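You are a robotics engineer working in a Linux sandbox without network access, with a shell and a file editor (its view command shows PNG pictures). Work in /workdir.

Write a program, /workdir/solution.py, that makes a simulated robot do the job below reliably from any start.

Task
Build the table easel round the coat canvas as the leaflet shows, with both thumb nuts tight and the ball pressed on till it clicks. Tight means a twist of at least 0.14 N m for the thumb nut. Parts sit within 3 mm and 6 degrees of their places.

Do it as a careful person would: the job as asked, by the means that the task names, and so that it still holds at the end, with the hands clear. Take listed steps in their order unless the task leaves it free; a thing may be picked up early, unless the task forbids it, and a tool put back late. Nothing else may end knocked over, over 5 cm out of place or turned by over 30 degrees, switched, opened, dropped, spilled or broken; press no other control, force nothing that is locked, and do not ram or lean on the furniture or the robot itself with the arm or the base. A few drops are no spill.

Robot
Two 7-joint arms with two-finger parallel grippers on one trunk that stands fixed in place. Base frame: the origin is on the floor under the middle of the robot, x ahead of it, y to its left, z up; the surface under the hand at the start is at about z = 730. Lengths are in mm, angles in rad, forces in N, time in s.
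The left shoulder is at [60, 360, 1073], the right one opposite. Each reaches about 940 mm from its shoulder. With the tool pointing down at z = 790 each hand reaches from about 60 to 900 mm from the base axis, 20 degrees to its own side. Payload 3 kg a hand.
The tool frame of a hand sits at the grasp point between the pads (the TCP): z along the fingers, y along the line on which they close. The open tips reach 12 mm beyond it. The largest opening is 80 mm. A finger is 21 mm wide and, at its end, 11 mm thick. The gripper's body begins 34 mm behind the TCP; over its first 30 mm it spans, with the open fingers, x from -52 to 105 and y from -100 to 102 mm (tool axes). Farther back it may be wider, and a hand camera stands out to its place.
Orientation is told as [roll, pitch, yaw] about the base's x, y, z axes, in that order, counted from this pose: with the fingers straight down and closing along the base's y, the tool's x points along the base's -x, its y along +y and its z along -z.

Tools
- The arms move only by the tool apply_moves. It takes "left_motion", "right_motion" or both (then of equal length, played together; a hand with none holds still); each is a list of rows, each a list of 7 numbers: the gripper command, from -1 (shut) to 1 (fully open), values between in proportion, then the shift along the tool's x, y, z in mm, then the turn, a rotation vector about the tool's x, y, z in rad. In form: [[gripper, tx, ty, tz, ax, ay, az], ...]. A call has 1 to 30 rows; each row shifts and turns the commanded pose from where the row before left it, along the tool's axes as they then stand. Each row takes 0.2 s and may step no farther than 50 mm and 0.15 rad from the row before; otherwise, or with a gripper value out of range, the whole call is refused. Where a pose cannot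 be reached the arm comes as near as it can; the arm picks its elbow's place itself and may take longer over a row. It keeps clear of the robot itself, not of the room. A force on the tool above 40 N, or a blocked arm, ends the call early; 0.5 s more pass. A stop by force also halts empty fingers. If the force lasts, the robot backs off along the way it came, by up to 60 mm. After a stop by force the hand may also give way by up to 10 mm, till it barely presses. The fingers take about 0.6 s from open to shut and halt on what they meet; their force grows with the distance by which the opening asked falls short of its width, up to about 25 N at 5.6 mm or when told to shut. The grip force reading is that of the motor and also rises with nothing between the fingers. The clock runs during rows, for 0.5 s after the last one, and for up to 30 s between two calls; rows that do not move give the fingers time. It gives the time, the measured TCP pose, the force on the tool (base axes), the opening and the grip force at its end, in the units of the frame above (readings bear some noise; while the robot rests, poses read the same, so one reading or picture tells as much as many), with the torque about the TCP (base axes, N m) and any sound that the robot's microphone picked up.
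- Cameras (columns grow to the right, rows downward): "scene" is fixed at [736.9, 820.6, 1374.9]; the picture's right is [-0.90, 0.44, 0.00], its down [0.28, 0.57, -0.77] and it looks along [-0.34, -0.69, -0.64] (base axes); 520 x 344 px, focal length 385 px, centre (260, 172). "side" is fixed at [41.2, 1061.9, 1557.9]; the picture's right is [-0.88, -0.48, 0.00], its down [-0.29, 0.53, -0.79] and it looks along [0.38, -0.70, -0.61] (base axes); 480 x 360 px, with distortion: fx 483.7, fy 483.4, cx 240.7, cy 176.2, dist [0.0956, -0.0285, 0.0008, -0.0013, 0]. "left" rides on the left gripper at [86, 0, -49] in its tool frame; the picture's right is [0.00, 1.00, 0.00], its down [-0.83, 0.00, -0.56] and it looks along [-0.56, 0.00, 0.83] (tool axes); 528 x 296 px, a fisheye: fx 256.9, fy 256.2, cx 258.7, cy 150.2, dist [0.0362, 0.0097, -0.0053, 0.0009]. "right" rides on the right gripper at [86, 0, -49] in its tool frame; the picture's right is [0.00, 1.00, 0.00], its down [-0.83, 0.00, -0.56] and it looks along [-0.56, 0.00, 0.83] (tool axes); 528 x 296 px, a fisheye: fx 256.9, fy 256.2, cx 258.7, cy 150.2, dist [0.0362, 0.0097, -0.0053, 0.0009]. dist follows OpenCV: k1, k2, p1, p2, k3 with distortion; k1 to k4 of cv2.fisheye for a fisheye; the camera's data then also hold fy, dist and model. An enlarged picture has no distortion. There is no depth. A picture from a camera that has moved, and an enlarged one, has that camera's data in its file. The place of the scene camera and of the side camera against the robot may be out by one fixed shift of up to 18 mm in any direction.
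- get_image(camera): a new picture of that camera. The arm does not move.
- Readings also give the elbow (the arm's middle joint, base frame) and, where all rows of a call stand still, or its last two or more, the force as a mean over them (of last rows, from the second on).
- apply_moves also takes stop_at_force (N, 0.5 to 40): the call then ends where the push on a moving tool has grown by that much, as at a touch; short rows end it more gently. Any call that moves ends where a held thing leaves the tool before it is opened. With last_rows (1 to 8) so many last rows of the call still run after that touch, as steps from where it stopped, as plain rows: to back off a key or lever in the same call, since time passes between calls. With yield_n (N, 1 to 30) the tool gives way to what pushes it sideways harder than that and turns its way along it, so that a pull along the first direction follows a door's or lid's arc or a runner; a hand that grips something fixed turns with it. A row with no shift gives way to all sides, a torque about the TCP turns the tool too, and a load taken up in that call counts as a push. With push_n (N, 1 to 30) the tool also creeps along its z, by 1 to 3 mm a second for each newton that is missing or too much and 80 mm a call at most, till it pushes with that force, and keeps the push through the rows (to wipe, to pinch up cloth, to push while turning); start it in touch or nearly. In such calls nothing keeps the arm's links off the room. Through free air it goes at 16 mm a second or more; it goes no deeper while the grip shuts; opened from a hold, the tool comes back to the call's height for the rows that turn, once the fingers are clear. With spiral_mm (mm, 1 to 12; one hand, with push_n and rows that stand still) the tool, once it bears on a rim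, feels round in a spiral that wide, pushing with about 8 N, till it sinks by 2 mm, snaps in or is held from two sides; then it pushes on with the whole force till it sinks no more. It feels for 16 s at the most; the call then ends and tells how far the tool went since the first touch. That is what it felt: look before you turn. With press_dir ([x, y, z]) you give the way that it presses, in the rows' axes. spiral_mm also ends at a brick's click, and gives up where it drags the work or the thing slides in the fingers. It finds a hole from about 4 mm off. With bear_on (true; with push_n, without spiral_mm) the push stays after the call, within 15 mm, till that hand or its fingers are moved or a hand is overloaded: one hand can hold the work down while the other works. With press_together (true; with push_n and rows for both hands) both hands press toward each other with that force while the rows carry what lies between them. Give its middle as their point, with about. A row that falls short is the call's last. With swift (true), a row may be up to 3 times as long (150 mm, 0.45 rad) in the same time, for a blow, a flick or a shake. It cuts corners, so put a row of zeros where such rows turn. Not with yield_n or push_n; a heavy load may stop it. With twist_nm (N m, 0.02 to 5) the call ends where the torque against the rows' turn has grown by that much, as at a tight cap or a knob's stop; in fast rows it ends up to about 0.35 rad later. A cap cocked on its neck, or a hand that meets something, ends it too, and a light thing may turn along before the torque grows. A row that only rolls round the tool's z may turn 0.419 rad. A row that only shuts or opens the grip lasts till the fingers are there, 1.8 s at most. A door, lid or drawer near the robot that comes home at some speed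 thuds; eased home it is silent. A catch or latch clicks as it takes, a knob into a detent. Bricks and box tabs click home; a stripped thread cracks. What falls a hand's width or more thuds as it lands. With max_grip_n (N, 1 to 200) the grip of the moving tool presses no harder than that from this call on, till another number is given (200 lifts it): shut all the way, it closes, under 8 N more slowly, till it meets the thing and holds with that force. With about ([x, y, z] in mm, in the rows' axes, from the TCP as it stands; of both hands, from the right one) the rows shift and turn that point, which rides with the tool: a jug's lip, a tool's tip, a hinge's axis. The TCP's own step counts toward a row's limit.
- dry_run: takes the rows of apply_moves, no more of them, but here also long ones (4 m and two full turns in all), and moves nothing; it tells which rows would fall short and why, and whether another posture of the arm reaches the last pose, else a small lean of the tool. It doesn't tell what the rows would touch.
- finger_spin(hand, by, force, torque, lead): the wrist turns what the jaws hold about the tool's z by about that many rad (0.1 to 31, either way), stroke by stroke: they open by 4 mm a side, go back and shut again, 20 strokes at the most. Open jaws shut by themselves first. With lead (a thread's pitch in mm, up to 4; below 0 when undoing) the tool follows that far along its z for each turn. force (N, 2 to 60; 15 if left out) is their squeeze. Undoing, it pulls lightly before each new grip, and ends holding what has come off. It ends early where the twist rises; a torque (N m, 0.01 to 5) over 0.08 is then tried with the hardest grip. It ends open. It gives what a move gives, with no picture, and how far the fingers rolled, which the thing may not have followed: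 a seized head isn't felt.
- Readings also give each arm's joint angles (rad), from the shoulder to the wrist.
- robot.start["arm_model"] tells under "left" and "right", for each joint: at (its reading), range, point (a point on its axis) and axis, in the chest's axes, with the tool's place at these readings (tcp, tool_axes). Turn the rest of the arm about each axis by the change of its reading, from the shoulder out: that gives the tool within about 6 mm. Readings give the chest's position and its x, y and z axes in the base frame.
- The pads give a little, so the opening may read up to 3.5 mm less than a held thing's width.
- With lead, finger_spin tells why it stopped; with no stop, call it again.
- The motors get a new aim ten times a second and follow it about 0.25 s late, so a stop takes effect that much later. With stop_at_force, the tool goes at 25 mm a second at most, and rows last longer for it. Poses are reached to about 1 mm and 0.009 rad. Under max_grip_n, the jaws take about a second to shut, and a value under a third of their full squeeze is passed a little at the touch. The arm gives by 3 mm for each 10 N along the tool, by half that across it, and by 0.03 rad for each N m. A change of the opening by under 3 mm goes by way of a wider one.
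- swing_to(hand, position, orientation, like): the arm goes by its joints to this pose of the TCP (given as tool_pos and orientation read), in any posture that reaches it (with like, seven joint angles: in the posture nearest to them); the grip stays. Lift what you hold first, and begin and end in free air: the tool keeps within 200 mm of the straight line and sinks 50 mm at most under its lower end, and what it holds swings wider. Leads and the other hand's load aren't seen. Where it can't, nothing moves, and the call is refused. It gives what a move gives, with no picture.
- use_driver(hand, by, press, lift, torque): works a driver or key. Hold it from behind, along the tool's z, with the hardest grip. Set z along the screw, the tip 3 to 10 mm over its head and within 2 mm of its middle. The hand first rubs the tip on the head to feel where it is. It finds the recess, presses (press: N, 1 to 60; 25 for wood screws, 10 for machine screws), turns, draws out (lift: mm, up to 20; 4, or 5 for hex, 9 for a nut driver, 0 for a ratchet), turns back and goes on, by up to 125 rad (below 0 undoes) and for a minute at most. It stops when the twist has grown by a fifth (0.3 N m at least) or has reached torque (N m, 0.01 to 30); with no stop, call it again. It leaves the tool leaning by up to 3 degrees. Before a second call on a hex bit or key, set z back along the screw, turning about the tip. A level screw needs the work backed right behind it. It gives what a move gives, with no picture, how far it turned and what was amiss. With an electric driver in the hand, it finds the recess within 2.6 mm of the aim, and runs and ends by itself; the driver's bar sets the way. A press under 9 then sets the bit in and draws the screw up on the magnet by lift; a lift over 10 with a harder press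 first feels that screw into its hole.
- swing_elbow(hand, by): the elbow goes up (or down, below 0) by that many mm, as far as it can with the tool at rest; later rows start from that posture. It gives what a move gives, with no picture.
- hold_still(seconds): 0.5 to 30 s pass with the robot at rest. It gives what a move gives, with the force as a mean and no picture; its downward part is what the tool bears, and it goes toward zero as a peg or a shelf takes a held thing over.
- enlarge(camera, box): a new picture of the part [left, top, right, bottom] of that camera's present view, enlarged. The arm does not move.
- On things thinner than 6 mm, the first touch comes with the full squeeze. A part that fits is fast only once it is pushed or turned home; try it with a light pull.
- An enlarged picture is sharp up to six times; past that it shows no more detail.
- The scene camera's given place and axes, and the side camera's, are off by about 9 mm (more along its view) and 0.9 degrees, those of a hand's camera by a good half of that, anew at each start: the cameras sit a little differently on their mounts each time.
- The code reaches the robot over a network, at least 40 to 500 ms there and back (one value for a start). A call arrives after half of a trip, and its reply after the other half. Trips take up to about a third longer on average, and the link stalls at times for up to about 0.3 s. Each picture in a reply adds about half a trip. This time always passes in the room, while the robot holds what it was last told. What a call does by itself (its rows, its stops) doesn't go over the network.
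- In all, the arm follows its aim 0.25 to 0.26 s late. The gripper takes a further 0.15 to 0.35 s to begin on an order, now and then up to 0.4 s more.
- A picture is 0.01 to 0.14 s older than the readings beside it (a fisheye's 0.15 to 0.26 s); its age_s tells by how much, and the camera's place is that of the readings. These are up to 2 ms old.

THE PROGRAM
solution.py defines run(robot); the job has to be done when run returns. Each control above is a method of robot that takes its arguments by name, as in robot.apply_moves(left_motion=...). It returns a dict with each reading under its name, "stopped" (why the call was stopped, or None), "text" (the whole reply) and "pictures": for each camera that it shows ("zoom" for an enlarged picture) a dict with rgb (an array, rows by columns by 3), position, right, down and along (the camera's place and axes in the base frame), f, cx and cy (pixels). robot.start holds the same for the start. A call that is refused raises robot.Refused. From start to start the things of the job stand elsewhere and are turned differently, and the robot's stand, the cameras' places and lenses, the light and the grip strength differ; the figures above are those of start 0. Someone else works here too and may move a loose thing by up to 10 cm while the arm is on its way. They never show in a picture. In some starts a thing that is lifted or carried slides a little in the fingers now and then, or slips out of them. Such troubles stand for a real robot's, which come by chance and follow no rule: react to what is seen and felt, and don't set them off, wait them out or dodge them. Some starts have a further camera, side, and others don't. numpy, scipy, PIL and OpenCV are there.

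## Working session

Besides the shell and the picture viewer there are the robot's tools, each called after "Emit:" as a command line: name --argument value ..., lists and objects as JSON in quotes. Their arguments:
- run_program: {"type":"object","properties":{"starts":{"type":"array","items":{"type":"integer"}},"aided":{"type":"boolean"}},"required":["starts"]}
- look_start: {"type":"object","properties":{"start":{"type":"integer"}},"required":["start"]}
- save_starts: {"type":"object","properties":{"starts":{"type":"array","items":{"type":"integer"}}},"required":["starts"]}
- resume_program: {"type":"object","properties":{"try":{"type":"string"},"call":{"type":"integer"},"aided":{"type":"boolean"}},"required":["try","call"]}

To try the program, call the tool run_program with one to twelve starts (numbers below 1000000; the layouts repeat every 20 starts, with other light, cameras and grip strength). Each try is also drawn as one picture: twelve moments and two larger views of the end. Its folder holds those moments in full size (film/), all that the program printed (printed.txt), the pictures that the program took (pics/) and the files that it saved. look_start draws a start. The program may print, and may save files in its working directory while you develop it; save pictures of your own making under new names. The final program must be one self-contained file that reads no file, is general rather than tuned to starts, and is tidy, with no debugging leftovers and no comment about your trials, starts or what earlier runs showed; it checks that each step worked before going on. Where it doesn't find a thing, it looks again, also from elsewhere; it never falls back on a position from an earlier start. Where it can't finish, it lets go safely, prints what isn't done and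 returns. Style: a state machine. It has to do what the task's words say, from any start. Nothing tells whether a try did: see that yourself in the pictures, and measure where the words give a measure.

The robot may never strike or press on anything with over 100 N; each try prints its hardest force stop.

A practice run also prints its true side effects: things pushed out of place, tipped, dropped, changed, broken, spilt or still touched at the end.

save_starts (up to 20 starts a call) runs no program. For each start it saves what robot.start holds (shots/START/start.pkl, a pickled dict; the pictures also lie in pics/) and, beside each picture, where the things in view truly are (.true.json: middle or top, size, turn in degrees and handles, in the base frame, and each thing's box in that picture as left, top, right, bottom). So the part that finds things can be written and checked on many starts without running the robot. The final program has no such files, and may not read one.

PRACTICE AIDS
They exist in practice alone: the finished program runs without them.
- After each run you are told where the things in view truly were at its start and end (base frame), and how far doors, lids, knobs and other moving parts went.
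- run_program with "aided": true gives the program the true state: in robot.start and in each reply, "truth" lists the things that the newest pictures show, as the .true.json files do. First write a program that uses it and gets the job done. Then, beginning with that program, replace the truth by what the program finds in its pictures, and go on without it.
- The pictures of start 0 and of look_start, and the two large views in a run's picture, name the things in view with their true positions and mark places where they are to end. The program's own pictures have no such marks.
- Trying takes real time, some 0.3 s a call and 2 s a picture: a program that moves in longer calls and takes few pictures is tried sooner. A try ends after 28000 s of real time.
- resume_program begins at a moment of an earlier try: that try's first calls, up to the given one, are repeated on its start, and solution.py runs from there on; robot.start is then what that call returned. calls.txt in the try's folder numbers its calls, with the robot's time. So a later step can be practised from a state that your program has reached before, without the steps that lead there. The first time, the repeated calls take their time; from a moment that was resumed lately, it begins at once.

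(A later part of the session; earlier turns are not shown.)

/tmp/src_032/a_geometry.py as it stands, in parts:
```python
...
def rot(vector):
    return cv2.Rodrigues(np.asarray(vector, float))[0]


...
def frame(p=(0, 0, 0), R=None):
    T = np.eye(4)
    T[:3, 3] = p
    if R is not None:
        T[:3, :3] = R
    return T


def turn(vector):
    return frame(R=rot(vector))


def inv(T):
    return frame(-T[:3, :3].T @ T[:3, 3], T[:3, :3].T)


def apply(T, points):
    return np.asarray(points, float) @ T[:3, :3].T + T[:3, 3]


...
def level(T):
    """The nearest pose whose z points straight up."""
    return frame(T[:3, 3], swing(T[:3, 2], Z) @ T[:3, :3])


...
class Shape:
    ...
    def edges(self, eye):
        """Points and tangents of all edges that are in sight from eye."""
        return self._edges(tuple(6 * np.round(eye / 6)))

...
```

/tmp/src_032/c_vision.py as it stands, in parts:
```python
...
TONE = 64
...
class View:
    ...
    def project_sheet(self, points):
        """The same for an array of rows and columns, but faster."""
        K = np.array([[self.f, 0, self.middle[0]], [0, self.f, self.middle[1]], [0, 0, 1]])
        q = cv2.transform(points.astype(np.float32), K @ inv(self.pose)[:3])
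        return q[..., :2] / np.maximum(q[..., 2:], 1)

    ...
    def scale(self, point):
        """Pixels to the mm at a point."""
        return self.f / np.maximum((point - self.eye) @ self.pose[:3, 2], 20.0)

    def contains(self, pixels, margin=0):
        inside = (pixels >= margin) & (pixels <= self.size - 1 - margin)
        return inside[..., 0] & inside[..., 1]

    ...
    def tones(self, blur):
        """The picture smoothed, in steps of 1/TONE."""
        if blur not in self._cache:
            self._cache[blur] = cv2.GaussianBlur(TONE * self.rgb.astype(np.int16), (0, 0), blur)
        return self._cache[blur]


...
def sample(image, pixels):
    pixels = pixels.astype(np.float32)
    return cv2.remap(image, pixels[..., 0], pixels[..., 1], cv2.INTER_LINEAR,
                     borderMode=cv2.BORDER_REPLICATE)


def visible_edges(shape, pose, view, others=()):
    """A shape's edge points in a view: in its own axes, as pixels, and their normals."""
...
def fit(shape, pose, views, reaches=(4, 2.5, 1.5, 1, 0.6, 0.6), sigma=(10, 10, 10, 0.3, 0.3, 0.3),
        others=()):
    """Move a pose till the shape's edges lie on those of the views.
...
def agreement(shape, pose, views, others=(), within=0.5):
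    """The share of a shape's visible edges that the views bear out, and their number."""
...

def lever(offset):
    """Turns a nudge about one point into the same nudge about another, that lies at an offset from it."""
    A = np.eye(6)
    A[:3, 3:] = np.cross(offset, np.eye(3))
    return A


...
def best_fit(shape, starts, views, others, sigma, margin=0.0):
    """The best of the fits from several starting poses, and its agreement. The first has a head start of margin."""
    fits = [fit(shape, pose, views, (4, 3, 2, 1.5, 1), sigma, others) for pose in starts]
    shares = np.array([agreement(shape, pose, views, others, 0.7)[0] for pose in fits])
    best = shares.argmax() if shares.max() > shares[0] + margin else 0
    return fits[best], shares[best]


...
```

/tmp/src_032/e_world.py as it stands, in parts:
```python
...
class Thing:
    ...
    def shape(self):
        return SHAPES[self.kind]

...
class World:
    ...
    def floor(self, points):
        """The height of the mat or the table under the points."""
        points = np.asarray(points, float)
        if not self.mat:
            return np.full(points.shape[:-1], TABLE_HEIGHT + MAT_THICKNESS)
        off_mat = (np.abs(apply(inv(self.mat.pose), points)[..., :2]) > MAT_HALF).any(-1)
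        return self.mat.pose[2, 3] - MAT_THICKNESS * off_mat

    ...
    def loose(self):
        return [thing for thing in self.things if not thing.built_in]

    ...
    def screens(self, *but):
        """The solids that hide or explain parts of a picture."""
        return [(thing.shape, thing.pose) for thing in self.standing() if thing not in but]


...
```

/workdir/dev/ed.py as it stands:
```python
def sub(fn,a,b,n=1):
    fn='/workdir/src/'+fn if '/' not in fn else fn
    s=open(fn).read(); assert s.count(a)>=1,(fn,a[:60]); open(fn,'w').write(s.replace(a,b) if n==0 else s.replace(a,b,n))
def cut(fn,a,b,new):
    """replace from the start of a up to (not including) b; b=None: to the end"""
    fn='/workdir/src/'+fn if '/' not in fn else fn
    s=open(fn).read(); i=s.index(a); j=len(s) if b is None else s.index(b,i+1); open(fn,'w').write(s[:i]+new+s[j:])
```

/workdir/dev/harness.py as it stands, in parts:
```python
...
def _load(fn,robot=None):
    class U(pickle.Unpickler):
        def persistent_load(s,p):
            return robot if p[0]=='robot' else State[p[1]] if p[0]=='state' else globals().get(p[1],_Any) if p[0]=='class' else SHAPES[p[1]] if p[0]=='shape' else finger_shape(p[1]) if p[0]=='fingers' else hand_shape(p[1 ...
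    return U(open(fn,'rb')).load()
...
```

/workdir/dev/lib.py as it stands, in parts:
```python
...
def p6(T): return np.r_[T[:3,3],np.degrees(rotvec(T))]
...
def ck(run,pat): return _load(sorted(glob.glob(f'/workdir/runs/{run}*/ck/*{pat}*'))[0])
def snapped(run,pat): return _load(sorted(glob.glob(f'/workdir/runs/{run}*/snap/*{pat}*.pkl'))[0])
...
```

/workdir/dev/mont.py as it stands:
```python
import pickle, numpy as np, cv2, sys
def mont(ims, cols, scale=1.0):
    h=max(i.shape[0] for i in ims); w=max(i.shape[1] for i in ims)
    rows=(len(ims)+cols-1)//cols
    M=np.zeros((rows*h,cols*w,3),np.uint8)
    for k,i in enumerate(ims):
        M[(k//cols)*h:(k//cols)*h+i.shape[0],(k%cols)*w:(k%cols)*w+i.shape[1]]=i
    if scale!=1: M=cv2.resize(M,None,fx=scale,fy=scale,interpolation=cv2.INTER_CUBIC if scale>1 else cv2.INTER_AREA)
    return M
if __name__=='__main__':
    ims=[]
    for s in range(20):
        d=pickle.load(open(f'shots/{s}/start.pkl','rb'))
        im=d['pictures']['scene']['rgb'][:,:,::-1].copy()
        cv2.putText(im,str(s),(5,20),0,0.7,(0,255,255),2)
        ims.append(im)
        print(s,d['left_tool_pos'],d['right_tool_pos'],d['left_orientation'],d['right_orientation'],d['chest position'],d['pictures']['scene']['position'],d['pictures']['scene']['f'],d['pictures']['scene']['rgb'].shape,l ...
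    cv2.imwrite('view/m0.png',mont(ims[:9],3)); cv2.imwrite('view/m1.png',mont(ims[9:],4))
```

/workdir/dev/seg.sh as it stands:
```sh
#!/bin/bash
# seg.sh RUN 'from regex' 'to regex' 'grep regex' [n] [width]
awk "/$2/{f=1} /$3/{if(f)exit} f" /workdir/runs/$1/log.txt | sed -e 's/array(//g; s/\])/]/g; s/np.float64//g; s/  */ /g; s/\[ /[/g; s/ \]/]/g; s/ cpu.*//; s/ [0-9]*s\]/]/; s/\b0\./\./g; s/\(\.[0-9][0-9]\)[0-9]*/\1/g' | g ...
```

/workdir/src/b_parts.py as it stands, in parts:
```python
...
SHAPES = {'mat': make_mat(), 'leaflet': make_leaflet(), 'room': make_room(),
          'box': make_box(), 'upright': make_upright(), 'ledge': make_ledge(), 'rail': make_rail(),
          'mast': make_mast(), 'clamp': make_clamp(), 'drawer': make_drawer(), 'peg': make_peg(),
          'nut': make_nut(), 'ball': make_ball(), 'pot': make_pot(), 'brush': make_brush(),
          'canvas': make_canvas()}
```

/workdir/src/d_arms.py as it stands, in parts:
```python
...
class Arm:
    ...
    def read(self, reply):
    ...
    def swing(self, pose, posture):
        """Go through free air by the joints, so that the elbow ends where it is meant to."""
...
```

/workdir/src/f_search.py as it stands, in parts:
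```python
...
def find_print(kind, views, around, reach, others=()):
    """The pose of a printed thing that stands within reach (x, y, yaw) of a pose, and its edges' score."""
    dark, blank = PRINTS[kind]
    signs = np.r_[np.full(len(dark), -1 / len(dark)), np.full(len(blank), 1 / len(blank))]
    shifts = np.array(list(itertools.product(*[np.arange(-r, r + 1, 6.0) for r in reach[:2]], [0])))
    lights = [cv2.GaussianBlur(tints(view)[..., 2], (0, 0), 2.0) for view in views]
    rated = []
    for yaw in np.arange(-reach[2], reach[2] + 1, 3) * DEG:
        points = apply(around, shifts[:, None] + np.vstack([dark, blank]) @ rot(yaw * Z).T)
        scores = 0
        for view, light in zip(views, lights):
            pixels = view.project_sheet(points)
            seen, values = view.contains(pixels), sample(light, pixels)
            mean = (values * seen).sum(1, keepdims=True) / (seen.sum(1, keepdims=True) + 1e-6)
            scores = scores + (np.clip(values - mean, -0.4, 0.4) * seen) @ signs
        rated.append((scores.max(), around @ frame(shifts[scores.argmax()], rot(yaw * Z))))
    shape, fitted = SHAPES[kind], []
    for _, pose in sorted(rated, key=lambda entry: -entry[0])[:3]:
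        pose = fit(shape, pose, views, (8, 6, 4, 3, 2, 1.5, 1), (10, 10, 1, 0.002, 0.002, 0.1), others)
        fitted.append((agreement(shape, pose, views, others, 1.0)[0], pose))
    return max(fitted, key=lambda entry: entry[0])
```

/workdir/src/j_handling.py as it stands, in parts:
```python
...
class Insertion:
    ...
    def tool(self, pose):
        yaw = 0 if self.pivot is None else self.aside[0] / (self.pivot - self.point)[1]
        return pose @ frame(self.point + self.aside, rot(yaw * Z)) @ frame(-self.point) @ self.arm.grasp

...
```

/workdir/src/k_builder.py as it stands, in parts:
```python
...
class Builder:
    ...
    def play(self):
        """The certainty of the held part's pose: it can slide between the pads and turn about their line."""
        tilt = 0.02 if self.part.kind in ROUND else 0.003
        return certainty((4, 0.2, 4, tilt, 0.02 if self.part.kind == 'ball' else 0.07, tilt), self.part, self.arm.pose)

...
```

```bash
cd /workdir; cat > dev/t_wide.py <<'E'
exec(open('/workdir/dev/lib.py').read())
for pat,ckp in (('0804_ALIGN','0804_canvas'),('0824_ALIGN','0824_canvas'),('0852_ALIGN','0852_canvas')):
    views,things=snapped('034_start42',pat); b=ck('034_start42',ckp)
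    arm,part=b.arm,b.part; others=b.world.screens(part); views=views[:-1] if len(views)>4 else views
    base=part.pose; tool=arm.pose
    t=time.time()
    grid=[tool@frame((x,0,z),rot(a*Y))@inv(tool)@base for x in range(-18,19,6) for z in range(-18,19,6) for a in (-0.2,-0.1,0,0.1,0.2)]
    sc=np.array([agreement(part.shape,T,views,others,3)[0] for T in grid]); print(pat,len(views),'grid',time.time()-t)
    for i in np.argsort(-sc)[:8]:
        T=fit(part.shape,grid[i],views,(4,3,2,1.5,1),b.play(),others); print('  ',p6(inv(tool)@grid[i]@inv(base)@tool),round(sc[i],2),p6(inv(tool)@T@inv(base)@tool),agreement(part.shape,T,views,others,0.7))
    t=time.time()
    for x,z in itertools.product((-12,0,12),repeat=2):
        T=fit(part.shape,tool@frame((x,0,z))@inv(tool)@base,views,(9,7,5,4,3,2,1.5,1),b.play(),others); print('  c',x,z,p6(inv(tool)@T@inv(base)@tool),agreement(part.shape,T,views,others,0.7))
    print(time.time()-t)
E
OPENBLAS_NUM_THREADS=1 python3 dev/t_wide.py; dev/seg.sh 034_start42 'canvas PICK' 'canvas RECOVER' '' 40 230
```

```text
0804_ALIGN 4 grid 3.8435065746307373
   [ 6.  0. 12.  0.  0. -0.] 0.88 [ 4.49  0.03 14.38  0.06  0.39 -0.25] (np.float64(0.7622378564486435), 445)
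   [ 6.  0. 18.  0.  0. -0.] 0.87 [ 4.49  0.03 14.39  0.06  0.39 -0.25] (np.float64(0.7606534195171755), 445)
   [-6.    0.   12.   -0.    5.73  0.  ] 0.83 [ 3.43  0.03 14.6   0.01  0.81 -0.16] (np.float64(0.7255705905564522), 446)
   [ 0.  0. 12.  0.  0. -0.] 0.82 [ 4.48  0.03 14.37  0.06  0.38 -0.25] (np.float64(0.7600925944394903), 444)
   [12.    0.   18.    0.   -5.73 -0.  ] 0.81 [ 5.03 -0.01 14.43  0.04 -0.   -0.17] (np.float64(0.7516854676562141), 447)
   [12.    0.   12.    0.   -5.73 -0.  ] 0.81 [ 5.05 -0.07 14.39  0.02  0.09 -0.2 ] (np.float64(0.755648167649493), 445)
   [ 0.  0.  0.  0.  0. -0.] 0.8 [-0.11 -0.17 -0.04 -0.02  0.06 -0.21] (np.float64(0.6300641627886571), 429)
   [ 0.  0.  6.  0.  0. -0.] 0.8 [ 2.47 -0.15  7.25 -0.09  0.05 -0.14] (np.float64(0.6288841553880443), 450)
  c -12 -12 [ -4.78  -0.23 -13.52  -0.01  -0.01  -0.15] (np.float64(0.5851345611479887), 393)
  c -12 0 [-0.43 -0.03 -0.03  0.01  0.23 -0.16] (np.float64(0.6311341020737667), 429)
  c -12 12 [-3.85 -0.02 17.35  0.23  0.73  0.19] (np.float64(0.49961201840050656), 446)
  c 0 -12 [ -3.88  -0.13 -10.58   0.01   0.04  -0.19] (np.float64(0.5979757973755812), 400)
  c 0 0 [ 1.33 -0.44  2.13 -0.21 -0.45 -0.07] (np.float64(0.6074527761525111), 438)
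  c 0 12 [ 4.48  0.02 14.37  0.06  0.39 -0.24] (np.float64(0.7615384354702848), 444)
  c 12 -12 [ 18.21   0.21 -15.54  -0.81  -1.57  -0.38] (np.float64(0.3401048273310436), 415)
  c 12 0 [ 1.94 -0.15  5.74 -0.1   0.07 -0.06] (np.float64(0.6040028299630636), 446)
  c 12 12 [ 4.55  0.02 14.36  0.06  0.36 -0.24] (np.float64(0.7606231760273564), 444)
1.1935560703277588
0824_ALIGN 4 grid 3.8797731399536133
   [ 6.  0. 12. -0.  0.  0.] 0.9 [ 4.21  0.01 12.75  0.13  0.28 -0.31] (np.float64(0.7833289547336125), 480)
   [ 6.  0. 18. -0.  0.  0.] 0.85 [ 4.15  0.02 12.77  0.13  0.31 -0.31] (np.float64(0.7836014510006089), 481)
   [-6.    0.   12.   -0.    5.73  0.  ] 0.84 [ 2.4  -0.05 12.86  0.05  1.01 -0.07] (np.float64(0.6911234962259417), 479)
   [ 0.  0. 12. -0.  0.  0.] 0.83 [ 4.15  0.01 12.76  0.13  0.31 -0.32] (np.float64(0.7841447919975405), 481)
   [ 0.  0.  6. -0.  0.  0.] 0.82 [ 2.39  0.04  7.76  0.13  0.29 -0.33] (np.float64(0.6460152986094895), 473)
   [12.    0.   12.    0.   -5.73 -0.  ] 0.81 [ 4.24  0.   12.75  0.12  0.26 -0.31] (np.float64(0.7832754111856084), 480)
   [ 0.  0.  0. -0.  0.  0.] 0.81 [-0.02 -0.26  0.07 -0.1  -0.04 -0.18] (np.float64(0.6236871555473221), 456)
   [12.    0.   18.    0.   -5.73 -0.  ] 0.8 [ 4.46 -0.02 12.83  0.12  0.12 -0.29] (np.float64(0.7797887036020525), 481)
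  c -12 -12 [ -6.18   0.02 -15.29   0.15   0.38  -0.28] (np.float64(0.5816085471929102), 416)
  c -12 0 [-1.88 -0.02 -0.37 -0.    0.81 -0.1 ] (np.float64(0.5813573280566386), 451)
  c -12 12 [-13.73  -0.37  18.74   0.45   3.02   0.5 ] (np.float64(0.4084848473733428), 459)
  c 0 -12 [-2.62  0.01 -6.06  0.11  0.24 -0.27] (np.float64(0.6136895988268226), 437)
  c 0 0 [ 0.71 -0.06  2.92 -0.03  0.15 -0.21] (np.float64(0.6214597534051022), 463)
  c 0 12 [ 4.14  0.02 12.76  0.13  0.31 -0.31] (np.float64(0.7835265838944159), 481)
  c 12 -12 [ 14.93   0.41 -14.88  -0.79   1.6   -0.4 ] (np.float64(0.3757028694103499), 416)
  c 12 0 [ 4.22  0.01 12.74  0.13  0.27 -0.31] (np.float64(0.7830493569367912), 480)
  c 12 12 [ 4.23  0.01 12.75  0.13  0.27 -0.31] (np.float64(0.7834554633535488), 480)
1.6607844829559326
0852_ALIGN 4 grid 3.7839818000793457
   [18.  0.  6.  0. -0. -0.] 0.62 [19.35  0.88  7.33 -0.27 -0.96 -0.45] (np.float64(0.41135854675865535), 459)
   [-6.  0. 18.  0. -0. -0.] 0.62 [-5.62  0.39 16.64  0.08 -1.01  0.02] (np.float64(0.31031052065175946), 426)
   [-12.     0.    18.     0.   -11.46  -0.  ] 0.61 [-12.69  -0.25  19.47   0.09 -11.26   0.01] (np.float64(0.3157115233184704), 464)
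   [-12.   0.   6.   0.  -0.  -0.] 0.6 [-10.17  -0.16   6.56   0.04  -1.25   0.33] (np.float64(0.3379598210369548), 439)
   [ 6.    0.   18.    0.   -5.73 -0.  ] 0.6 [ 4.04  0.66 15.91 -0.06 -4.64 -0.19] (np.float64(0.35991129114261017), 459)
   [ 12.     0.    12.     0.   -11.46  -0.  ] 0.6 [ 10.41   0.26  13.55   0.07 -11.42   0.73] (np.float64(0.34399561381854143), 460)
   [ 0.    0.    6.    0.   -5.73 -0.  ] 0.6 [ 1.26 -0.35  8.48 -0.11 -6.05  0.56] (np.float64(0.3311762035112463), 464)
   [-18.     0.    18.     0.   -11.46  -0.  ] 0.6 [-21.1   -0.47  19.47   0.08  -9.66  -0.01] (np.float64(0.303397076527701), 471)
  c -12 -12 [ -9.07   0.17 -13.53   0.27   1.02   0.26] (np.float64(0.24022392457854774), 414)
  c -12 0 [-8.85 -0.32  6.37  0.03 -1.85  0.42] (np.float64(0.3305465367003446), 441)
  c -12 12 [-8.71  0.17 15.98  0.06  0.31  0.21] (np.float64(0.3197751224802235), 417)
  c 0 -12 [-3.47  0.03 -6.8   0.09  5.6   0.26] (np.float64(0.24970494414791722), 431)
  c 0 0 [-0.03  0.05 -0.01  0.06  0.04  0.27] (np.float64(0.32502588500523505), 438)
  c 0 12 [ 6.04  0.72 13.13 -0.13 -1.93 -0.2 ] (np.float64(0.3381325021785428), 452)
  c 12 -12 [13.06  0.24 -5.85  0.07 -0.37  0.23] (np.float64(0.3170171724552787), 450)
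  c 12 0 [14.12  0.74  3.79 -0.36  2.06  0.05] (np.float64(0.3469502031222434), 460)
  c 12 12 [17.66  0.95  8.58 -0.17 -2.26 -0.29] (np.float64(0.3871726440998836), 465)
1.1005160808563232
[776] == canvas PICK
[780] last look [-.14 .11 -.01 .05 .11 -.04] .9 109
[783] closed 15.5 16 [-.69 -.52 .27 .14 -.04 .08] [.3 .3 -.6]
[784] == canvas CARRY
[784] route direct .01 z [-.11 .34 -.93] x [-.04 -.94 -.34] 26 0
[787] == canvas ALIGN
[803] in hand [9.74 -.28 -1.19 .02 -.24 -.02] .63
[804] box [-.04 .21 -.03 . . -.07] .87 1558
[804] easel [687.71 -19.12 738.05 . . .03] [[-.26, .05, -.12], [-.06, .04, .02], [.1 , -.01, -.03], [-.07, -.02, .04], [-.07, -.04, -.01]]
[804] joint [-.18 .12 .02 -.05 .12 .07] supports [[.39, -.11, -.14, -.11, -2. , -.1]]
[804] shares 
[804] == canvas CARRY
[804] route direct 1.38 z [-.1 .34 -.94] x [-.04 -.94 -.34] 22 0
[805] == canvas ALIGN
[823] in hand [.8 -.28 1.68 -.06 .15 -.12] .64
[824] box [.11 -.19 -.13 . -. .] .88 1512
[824] easel [687.74 -19.25 738.02 . . .04] [[-.23, .15, -.1], [-.03, -. , .03], [.07, -. , -.], [-.1 , -.02, .04], [-.1 , -.03, -.]]
[824] joint [-.03 .1 -.1 -.07 -.03 .12] supports [[.47, -.03, -.15, -.09, -2.05, -.05]]
[824] shares 
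[824] == canvas INSERT
[828] entered 0 ((-.04), [.49, .06, .]) -.63
[829] fed ((-5.20), [.23, -.23, .]) aside [.35 .04 .] F [-1.15 .3 -.52] M [-.04 .21 -.01]
[829] clicked False
[829] == canvas CONFIRM
[833] box [.32 -.03 -.07 . -. -.09] .78 988
[833] easel [687.87 -19.25 738.01 . . -.03] [[-.1 , -.01, .03], [-.19, .08, -.01], [-.1 , -.03, .01]]
[833] locate [-.44 1.64 -1.87 -.16 -.89 -.95] .34 190
[833] in hand [-9.89 -.45 4.62 .1 6.06 .23] .39
[834] box [.12 -.01 -.03 -. . -.02] .81 986
[834] easel [687.84 -19.26 738. . . -.02] [[-.11, -.02, .04], [-.16, .07, -.], [-.1 , -.04, .01]]
[834] joint [-2.72 -.08 1.7 .04 -.62 .04] supports [[.59, .09, -.14, -.06, -1.01, .18]]
[834] confirm [.13 .65 -8.78 -5.46 -1.19 -.71] slid [. . . . . .]
[834] TROUBLE the canvas did not go in
```

```bash
cd /workdir; cat src/a_geometry.py | sed -n 1,110p; cat dev/ed.py
```

```text
import contextlib
import enum
import functools
import itertools
from collections import Counter, namedtuple

import cv2
import numpy as np
from scipy.linalg import block_diag
from scipy.spatial import ConvexHull, cKDTree
from scipy.spatial.transform import Rotation

# ---------------------------------------------------------------------------
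# Poses (4 x 4 matrices, mm)
# ---------------------------------------------------------------------------

X, Y, Z = np.eye(3)
DEG = np.pi / 180


def unit(v):
    v = np.asarray(v, float)
    return v / np.maximum(np.linalg.norm(v, axis=-1, keepdims=True), 1e-12)


def rot(vector):
    return cv2.Rodrigues(np.asarray(vector, float))[0]


def rotvec(R):
    return Rotation.from_matrix(R[:3, :3]).as_rotvec()


def frame(p=(0, 0, 0), R=None):
    T = np.eye(4)
    T[:3, 3] = p
    if R is not None:
        T[:3, :3] = R
    return T


def turn(vector):
    return frame(R=rot(vector))


def inv(T):
    return frame(-T[:3, :3].T @ T[:3, 3], T[:3, :3].T)


def apply(T, points):
    return np.asarray(points, float) @ T[:3, :3].T + T[:3, 3]


def shifted(T, offset):
    return frame(T[:3, 3] + offset, T[:3, :3])


def gap(A, B):
    """Distance and angle between two poses."""
    cosine = (np.trace(A[:3, :3].T @ B[:3, :3]) - 1) / 2
    return np.linalg.norm(A[:3, 3] - B[:3, 3]), np.arccos(np.clip(cosine, -1, 1))


def between(A, B, s):
    step = rotvec(A[:3, :3].T @ B[:3, :3])
    return frame(A[:3, 3] + s * (B[:3, 3] - A[:3, 3]), A[:3, :3] @ rot(s * step))


def swing(a, b):
    """The smallest rotation that takes direction a to direction b."""
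    a, b = unit(a), unit(b)
    axis = np.cross(a, b)
    if np.linalg.norm(axis) < 1e-9:
        axis = np.cross(a, X if abs(a[0]) < 0.9 else Y)
    return rot(unit(axis) * np.arccos(np.clip(a @ b, -1, 1)))


def level(T):
    """The nearest pose whose z points straight up."""
    return frame(T[:3, 3], swing(T[:3, 2], Z) @ T[:3, :3])


def tool_frame(p, approach, closing):
    z = unit(approach)
    y = unit(closing - z * (z @ closing))
    return frame(p, np.column_stack([np.cross(y, z), y, z]))


# ---------------------------------------------------------------------------
# Shapes: convex solids with the edges that show in a picture
# ---------------------------------------------------------------------------

class Shape:
    """A rigid thing, put together from blocks, turned pieces and hole rims."""

    def __init__(self, step=3.0):
        self.step = step
        self.solids = []
        self.planes = []
        self.lathes = []
        self.points = np.zeros((0, 3))
        self.tangents = np.zeros((0, 3))

    def solid(self, vertices):
        vertices = np.asarray(vertices, float)
        self.solids.append(vertices)
        self.planes.append(np.unique(ConvexHull(vertices).equations.round(5), axis=0))
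        return self

    def line(self, a, b):
def sub(fn,a,b,n=1):
    fn='/workdir/src/'+fn if '/' not in fn else fn
    s=open(fn).read(); assert s.count(a)>=1,(fn,a[:60]); open(fn,'w').write(s.replace(a,b) if n==0 else s.replace(a,b,n))
def cut(fn,a,b,new):
    """replace from the start of a up to (not including) b; b=None: to the end"""
    fn='/workdir/src/'+fn if '/' not in fn else fn
    s=open(fn).read(); i=s.index(a); j=len(s) if b is None else s.index(b,i+1); open(fn,'w').write(s[:i]+new+s[j:])
```

```bash
cd /workdir; python3 - <<'E'
exec(open('/workdir/dev/ed.py').read())
sub('c_vision.py','''def lever(offset):''','''def edge_map(view, blur):
    """Along which way edges run at each pixel, as the cosine and sine of twice their angle; 0 where there are none."""
    down, across = np.gradient(np.log(view.tones(1.0).astype(np.float32) / TONE + 25), axis=(0, 1))
    slope = across + 1j * down
    slope = 2 * slope - slope.mean(2, keepdims=True)
    way = (slope ** 2).sum(2) / ((np.abs(slope) ** 2).sum(2) + 0.03 ** 2)
    return cv2.GaussianBlur(np.dstack([way.real, way.imag]).astype(np.float32), (0, 0), blur)


def scan(shape, pose, moves, views, others, count):
    """The few of many moves of a pose that lay the shape's edges best along the views' edges, as poses."""
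    poses, scores = moves @ pose, np.zeros(len(moves))

    def placed(points):
        return points @ poses[:, :3, :3].transpose(0, 2, 1) + poses[:, None, :3, 3]

    for view in views:
        points, _, normals = visible_edges(shape, pose, view, others)
        if len(points):
            pixels, doubled = view.project_sheet(placed(points)), (normals @ (1, 1j)) ** 2
            ways = sample(edge_map(view, 1.2 * view.scale(apply(pose, shape.centre))), pixels)
            scores += ((ways[..., 0] * doubled.real + ways[..., 1] * doubled.imag) * view.contains(pixels)).sum(1)
    corners, best = placed(shape.vertices[::1 + len(shape.vertices) // 16]), []
    for _ in range(count):
        best.append(poses[scores.argmax()])
        scores[np.linalg.norm(corners - corners[scores.argmax()], axis=2).max(1) < 5] = -np.inf
    return best


def lever(offset):''')
E
cat > dev/t_wide.py <<'E'
exec(open('/workdir/dev/lib.py').read())
import re,collections
SL=np.array([frame((x,0,z),rot(a*Y)) for x in range(-21,22,3) for z in range(-21,22,3) for a in np.linspace(-0.3,0.3,15)])
rng=np.random.default_rng(0); res=collections.defaultdict(list)
for run in sys.argv[1:]:
  for f in sorted(glob.glob(f'runs/{run}/snap/*ALIGN.pkl')):
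    n=os.path.basename(f)[:4]; views,things=_load(f); b=ck(run,n+'_'); 
    arm,part=b.arm,b.part
    if not arm.held: continue
    others=b.world.screens(part); views=views[:-1]; base=things[0][1]; tool=arm.pose
    ref=agreement(part.shape,base,views,others,0.7)[0]
    for k in range(3):
        d=rng.uniform(-1,1,3)*(15,15,0.25)*(k>0)*(0.5 if part.shape.radius<25 else 1)
        P=tool@frame((d[0],0,d[1]),rot(d[2]*Y))@inv(tool)@base; part.pose=P
        t=time.time()
        c=scan(part.shape,P,tool@SL@inv(tool),views,others,4)
        T,share=best_fit(part.shape,[P,*c],views,others,b.play(),0.06)
        err=np.linalg.norm(apply(T,part.shape.vertices)-apply(base,part.shape.vertices),axis=1).max()
        res[part.kind].append(err)
        if err>1.5: print(run,n,part.kind,d,'err',round(err,1),p6(inv(tool)@T@inv(base)@tool),round(share,2),round(ref,2),round(time.time()-t,2))
for k,v in res.items(): print(k,len(v),(np.array(v)>1.5).sum())
E
OPENBLAS_NUM_THREADS=1 python3 dev/t_wide.py 034_start42 034_start46 & OPENBLAS_NUM_THREADS=1 python3 dev/t_wide.py 034_start57 034_start56 > /tmp/w2; wait; cat /tmp/w2
```

```text
034_start42 0804 canvas [-0.  0.  0.] err 15.7 [ 4.47 -0.05 14.37  0.09  0.48 -0.33] 0.8 0.59 0.56
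034_start42 0804 canvas [-2.56  7.03  0.11] err 15.7 [ 4.49 -0.04 14.38  0.1   0.47 -0.33] 0.8 0.59 0.47
034_start42 0804 canvas [ 12.96 -11.55   0.11] err 15.7 [ 4.56 -0.07 14.36  0.09  0.43 -0.32] 0.8 0.59 0.47
034_start42 0824 canvas [ 0.  0. -0.] err 13.8 [ 4.05 -0.02 12.75  0.06  0.32 -0.38] 0.81 0.57 0.57
034_start42 0824 canvas [10.91 14.44  0.23] err 13.8 [ 4.09 -0.08 12.72  0.04  0.3  -0.36] 0.81 0.57 0.57
034_start42 0824 canvas [-10.54  14.18   0.19] err 13.8 [ 4.06 -0.02 12.74  0.06  0.31 -0.38] 0.81 0.57 0.66
034_start42 0852 canvas [ 0. -0. -0.] err 20.8 [19.33  0.83  7.07 -0.55 -1.11 -0.34] 0.46 0.31 0.75
034_start42 0852 canvas [ 9.06 12.71 -0.12] err 20.8 [19.32  0.88  7.16 -0.57 -1.08 -0.33] 0.47 0.31 0.56
034_start42 0852 canvas [ 1.17 -1.72  0.22] err 20.8 [19.39  0.86  6.98 -0.53 -1.11 -0.15] 0.45 0.31 0.7
upright 12 0
peg 12 0
ledge 6 0
rail 6 0
nut 12 0
mast 6 0
canvas 12 9
clamp 3 0
ball 3 0
drawer 3 0
pot 3 0
brush 3 0
034_start57 0916 ball [ 4.53  6.35 -0.06] err 1.6 [ 0.61 -0.01  0.12  0.22 -6.74  0.05] 0.92 0.93 0.5
034_start57 1097 brush [ 9.29  1.81 -0.11] err 2.8 [-2.71 -0.17 -0.41  0.5  -0.21 -0.21] 0.82 0.8 0.55
upright 12 0
peg 12 0
ledge 6 0
rail 6 0
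nut 12 0
mast 6 0
canvas 9 0
clamp 6 0
ball 6 1
drawer 6 0
pot 6 0
brush 6 1
```

```bash
cd /workdir; dev/seg.sh 034_start59 'canvas FIND' 'canvas INSERT' '' 30 200; ls runs/034_start59/ck | grep canvas | head; dev/seg.sh 034_start49 'canvas FIND' 'zzz' '' 30 200;  ls runs/034_start49/ck | grep canvas | head -20; ls runs/034_start49/snap | tail -4
```

```text
[783] == canvas FIND
[792] part [625.37 -298.51 742.26 -.02 -.18 7.58] plan direct right .98 1.0 grip [. -34. 141.87 -116.4 116.4 20.53] z [-.04 .34 -.94] 32
[792] == canvas PICK
[796] last look [-.04 . .35 .02 -. -.05] .26 109
[796] TROUBLE the canvas is no longer where it was
[796] == canvas RECOVER
[796] == canvas FIND
[802] part [623.33 -301.24 741.59 -.04 -.13 4.11] plan direct right .98 1.02 grip [. -34. 141.87 -116.4 -116.4 -20.53] z [-.02 .34 -.94] 32
[802] == canvas PICK
[807] last look [-.2 .1 -.22 .01 .04 .17] .26 50
[807] TROUBLE the canvas is no longer where it was
[807] == canvas RECOVER
[833] hole .09 [.87 -.26 .41]
[833] == canvas FIND
[839] hindrance 1.19 None
[839] part [618.63 -300.49 737.73 -.03 .08 .99] plan direct right 1.11 1.19 grip [. -34. 142.94 -104.09 104.09 37.89] z [-.01 .64 -.77] 32
[839] == canvas PICK
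[846] last look [.09 .02 -.27 .04 .04 .13] .86 70
[849] closed 15.3 16 [-.56 .69 -.2 .22 .2 .07] [.8 -.1 .2]
[850] == canvas CARRY
[850] route direct .08 z [-.07 .64 -.76] x [-.07 -.76 -.64] 26 0
[853] == canvas ALIGN
[868] in hand [.69 -.57 -.89 .34 .09 -.1] .78
[869] box [.23 . -.12 -. -. .03] .83 1590
[869] easel [538.39 -19.3 738.36 . -. -.18] [[-.12, .05, -.12], [-. , -.03, -.05], [-.22, -.04, .02], [.02, .07, -.01], [.02, .07, .02]]
[869] joint [-.2 -.02 -.13 -.09 -. -.16] supports [[.67, -.02, -.27, -.14, -2.17, -.04]]
[869] shares 
0783_canvas_FIND.pkl
0792_canvas_PICK.pkl
0796_canvas_FIND.pkl
0796_canvas_RECOVER.pkl
0802_canvas_PICK.pkl
0807_canvas_RECOVER.pkl
0833_canvas_FIND.pkl
0839_canvas_PICK.pkl
0850_canvas_CARRY.pkl
0853_canvas_ALIGN.pkl
[815] == canvas FIND
[824] part [619.49 -294.03 736.97 .01 -.12 .17] plan direct right .98 1.0 grip [. -34. 141.87 -116.4 116.4 20.53] z [. .34 -.94] 32
[824] == canvas PICK
[828] last look [-.02 .03 .26 .05 .08 -.02] .9 115
[831] closed 15.5 16 [-.03 .56 -.24 -.06 .17 .25] [.2 -.6 -.4]
[832] TROUBLE the canvas slipped out of the fingers
[832] == canvas RECOVER
[839] == canvas FIND
[866] hole .04 [.33 -.94 -.11]
[866] hole .02 [.33 .94 .09]
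[866] TROUBLE no canvas is in sight
[866] == canvas RECOVER
[866] == canvas FIND
[893] hole .06 [-.68 .71 .17]
[893] hole .0 [. . -1.]
[929] TROUBLE no canvas is in sight
[929] == canvas RECOVER
[929] == canvas FIND
[956] hole .04 [-.27 -.95 -.16]
[956] hole .0 [. . -1.]
[956] TROUBLE no canvas is in sight
[956] == canvas RECOVER
[956] == canvas FIND
[982] hole .0 [.23 -.95 -.22]
[982] hole .22 [-.02 -.87 .49]
[982] TROUBLE no canvas is in sight
[982] == canvas RECOVER
[982] == canvas FIND
[1009] hole .1 [-.16 -.94 -.29]
[1009] hole .0 [. . -1.]
0815_canvas_FIND.pkl
0824_canvas_PICK.pkl
0832_canvas_RECOVER.pkl
0839_canvas_FIND.pkl
0866_canvas_FIND.pkl
0866_canvas_RECOVER.pkl
0929_canvas_FIND.pkl
0929_canvas_RECOVER.pkl
0956_canvas_FIND.pkl
0956_canvas_RECOVER.pkl
0982_canvas_FIND.pkl
0982_canvas_RECOVER.pkl
1009_canvas_FIND.pkl
1009_canvas_RECOVER.pkl
1035_canvas_FIND.pkl
1035_canvas_RECOVER.pkl
1099_canvas_FIND.pkl
1099_canvas_RECOVER.pkl
1126_canvas_RECOVER.pkl
0815_VERIFY.jpg
0815_VERIFY.pkl
0828_pick.jpg
0828_pick.pkl
```

```bash
cd /workdir; python3 - <<'E'
exec(open('/workdir/dev/ed.py').read())
sub('c_vision.py','''def scan(shape, pose, moves, views, others, count):
    """The few of many moves of a pose that lay the shape's edges best along the views' edges, as poses."""
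    poses, scores = moves @ pose, np.zeros(len(moves))
''','''def slides(pivot, normal, reach, angle):
    """Many small moves in the plane across one of a pivot's axes: shifts within reach, and turns about that axis."""
    across, steps = swing(Z, normal)[:, :2], np.arange(-reach, reach + 1, 3)
    shifts = np.array([frame(across @ shift) for shift in itertools.product(steps, steps)])
    turns = np.array([turn(a * normal) for a in np.linspace(-angle, angle, 15)])
    return pivot @ (shifts[:, None] @ turns).reshape(-1, 4, 4) @ inv(pivot)


def scan(shape, pose, moves, views, others, count=4):
    """The poses, after the few of many moves, that lay a shape's edges best along the views' edges."""
    poses, scores = moves @ pose, np.zeros(len(moves))
''')
cut('f_search.py','''    shape, fitted = SHAPES[kind], []
    for _, pose in sorted(rated''',None,'''    shape, fitted = SHAPES[kind], []
    poses = [pose for _, pose in sorted(rated, key=lambda entry: -entry[0])[:3]]
    tries = [(pose, (8, 6, 4, 3, 2, 1.5, 1)) for pose in poses]
    tries += [(pose, (3, 2, 1.5, 1)) for pose in scan(shape, poses[0], slides(poses[0], Z, 18, 0.25), views, others)]
    for pose, reaches in tries:
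        pose = fit(shape, pose, views, reaches, (10, 10, 0.3, 0.002, 0.002, 0.1), others)
        fitted.append((agreement(shape, pose, views, others, 1.0)[0], pose))
    return max(fitted, key=lambda entry: entry[0])
''')
E
cat > dev/t_canvas.py <<'E'
exec(open('/workdir/dev/lib.py').read())
for run in sorted(glob.glob('runs/03[24]_*')):
    run=os.path.basename(run)
    for f in sorted(glob.glob(f'runs/{run}/ck/*canvas_PICK.pkl'))[:2]:
        b=_load(f); a=ck(run,'canvas_FIND'); old=next(t for t in a.world.things if t.kind=='canvas').pose
        t=time.time(); near=frame(np.r_[old[:2,3],b.world.floor(old[:3,3])],level(old)[:3,:3])
        s,P=find_print('canvas',b.views,near,(12,12,6),b.world.screens(b.part)); t1=time.time()-t
        s2,P2=find_print('canvas',b.views,near@frame((40,-50,0),rot(0.4*Z)),(126,126,45),b.world.screens(b.part))
        print(run,p6(inv(P)@old),'then',p6(inv(P)@b.part.pose),round(s,2),p6(inv(P)@P2)[[0,1,5]],round(s2,2),round(t1,1),round(time.time()-t,1))
E
OPENBLAS_NUM_THREADS=1 python3 dev/t_canvas.py
```

```text
032_start23 [ 1.62 -0.87 -0.02 -0.15 -0.25  0.07] then [ 0.19 -0.17 -0.01 -0.12 -0.08  0.1 ] 0.87 [  6.27   0.18 -11.13] 0.38 0.4 1.1
032_start30 [ 0.1   0.52 -0.83  0.01 -0.14  0.09] then [ 0.14  0.16 -0.02 -0.   -0.07  0.01] 0.86 [ 2.56 11.42  0.94] 0.48 0.6 1.2
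032_start31 [ 0.89 -0.2  -0.55 -0.1  -0.16  0.33] then [-0.19  0.02 -0.14  0.02 -0.01  0.05] 0.8 [ 0.35  0.01 -0.16] 0.8 0.4 0.9
032_start32 [ 1.15 -0.68  0.62  0.01 -0.32  0.38] then [ 6.76 -0.26  3.53  0.05 -0.27 -7.74] 0.74 [10.99  3.44 27.33] 0.43 0.4 0.8
032_start33 [ 3.78 -0.17  0.99  0.05 -0.3  -3.26] then [ 0.11  0.04 -0.15  0.02 -0.08  0.01] 0.82 [ 0.   -0.02  0.  ] 0.82 0.3 0.8
032_start34 [ 1.09 -0.83 -0.29  0.02 -0.14  0.16] then [ 0.   -0.   -0.   -0.   -0.    0.01] 0.89 [13.65 -0.17 17.41] 0.33 0.3 0.7
032_start38 [ 0.36 -0.9   1.13 -0.07 -0.25  0.76] then [ 0.1  -0.04 -0.1  -0.04 -0.07  0.  ] 0.8 [  0.31 -32.58  -1.26] 0.44 0.3 0.7
034_start40 [-1.69  0.1   0.8  -0.09 -0.24  2.92] then [ 0.03 -0.01 -0.22 -0.03 -0.06 -0.  ] 0.85 [17.74  0.7  21.79] 0.47 0.3 0.8
034_start42 [ 1.31  0.65 -0.72 -0.04 -0.24 -0.13] then [ 0.35  0.01 -0.21 -0.02 -0.13  0.33] 0.71 [-0.02  0.    0.  ] 0.71 0.3 0.7
034_start44 [-0.13 -1.61  0.86 -0.13 -0.2   0.23] then [ 0.26 -0.13 -0.15 -0.07 -0.15  0.02] 0.84 [17.7   5.79 38.05] 0.36 0.3 0.8
034_start46 [-0.04 -0.82  0.91 -0.04 -0.26  0.36] then [ 0.16 -0.05 -0.17 -0.04 -0.11 -0.  ] 0.82 [14.48  1.62 25.65] 0.4 0.4 0.9
034_start47 [ 0.28 -0.29 -0.41 -0.03 -0.16 -0.05] then [ 0.19 -0.04 -0.05 -0.03 -0.09  0.  ] 0.83 [-0.   -0.    0.01] 0.83 0.3 0.8
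034_start48 [ 0.21 -0.68  0.93  0.   -0.29  0.24] then [ 0.22 -0.06 -0.24 -0.04 -0.16  0.04] 0.87 [14.22  1.53 25.86] 0.47 0.3 0.7
034_start49 [ 0.94 -1.48  0.99 -0.09 -0.22  0.24] then [ 0.15 -0.03 -0.34 -0.05 -0.14 -0.05] 0.81 [14.08  1.65 26.38] 0.41 0.3 0.8
034_start56 [ 2.04 -0.36  1.2   0.08 -0.29 -1.16] then [ 0.11  0.02 -0.29  0.01 -0.11  0.05] 0.87 [15.45  1.47 25.48] 0.49 0.4 0.9
034_start57 [-1.75  0.95  0.33 -0.07 -0.19  3.14] then [ 0.08 -0.05 -0.3  -0.04 -0.1   0.06] 0.87 [18.65  0.56 21.18] 0.52 1.3 2.0
034_start59 [ 1.4   6.04  0.79  0.05 -0.23  1.12] then [ 5.51  2.31  4.19  0.07 -0.19  7.14] 0.8 [20.06  7.85 39.18] 0.34 0.3 0.8
034_start59 [ 1.32  5.46  0.99 -0.05 -0.12  1.3 ] then [ 3.41 -0.97  3.71 -0.06 -0.02  3.85] 0.81 [25.98 -0.01 26.4 ] 0.32 0.3 0.8
```

```bash
cd /workdir; cat > dev/t_moved.py <<'E'
exec(open('/workdir/dev/lib.py').read())
for run in sorted(glob.glob('runs/03[0-9]_*')):
    fs=sorted(glob.glob(run+'/ck/*.pkl'),key=os.path.getmtime); prev=None
    for f in fs:
        if not f.endswith(('FIND.pkl','PICK.pkl')): continue
        try: b=_load(f)
        except Exception as e: break
        if f.endswith('FIND.pkl'): prev=[(t.kind,t.centre) for t in b.world.loose()]
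        elif prev:
            d=min([np.linalg.norm(c-b.part.centre) for k,c in prev if k==b.part.kind],default=999)
            if d>8: print(run,os.path.basename(f),b.part.kind,round(d))
E
OPENBLAS_NUM_THREADS=1 python3 dev/t_moved.py; grep -h "no longer" runs/03*/printed.txt | sort | uniq -c
```

```text
runs/030_start1 0166_pot_PICK.pkl pot 10
runs/032_start21 0822_head_rail_PICK.pkl rail 8
runs/032_start23 0345_ledge_PICK.pkl ledge 54
runs/032_start31 1145_pot_PICK.pkl pot 85
runs/032_start32 0266_right_peg_PICK.pkl peg 30
runs/032_start38 0302_left_peg_PICK.pkl peg 9
runs/034_start48 0287_left_peg_PICK.pkl peg 51
      2 PICK: the canvas is no longer where it was
      1 PICK: the ledge is no longer where it was
      1 PICK: the peg is no longer where it was
      4 PICK: the rail is no longer where it was
```

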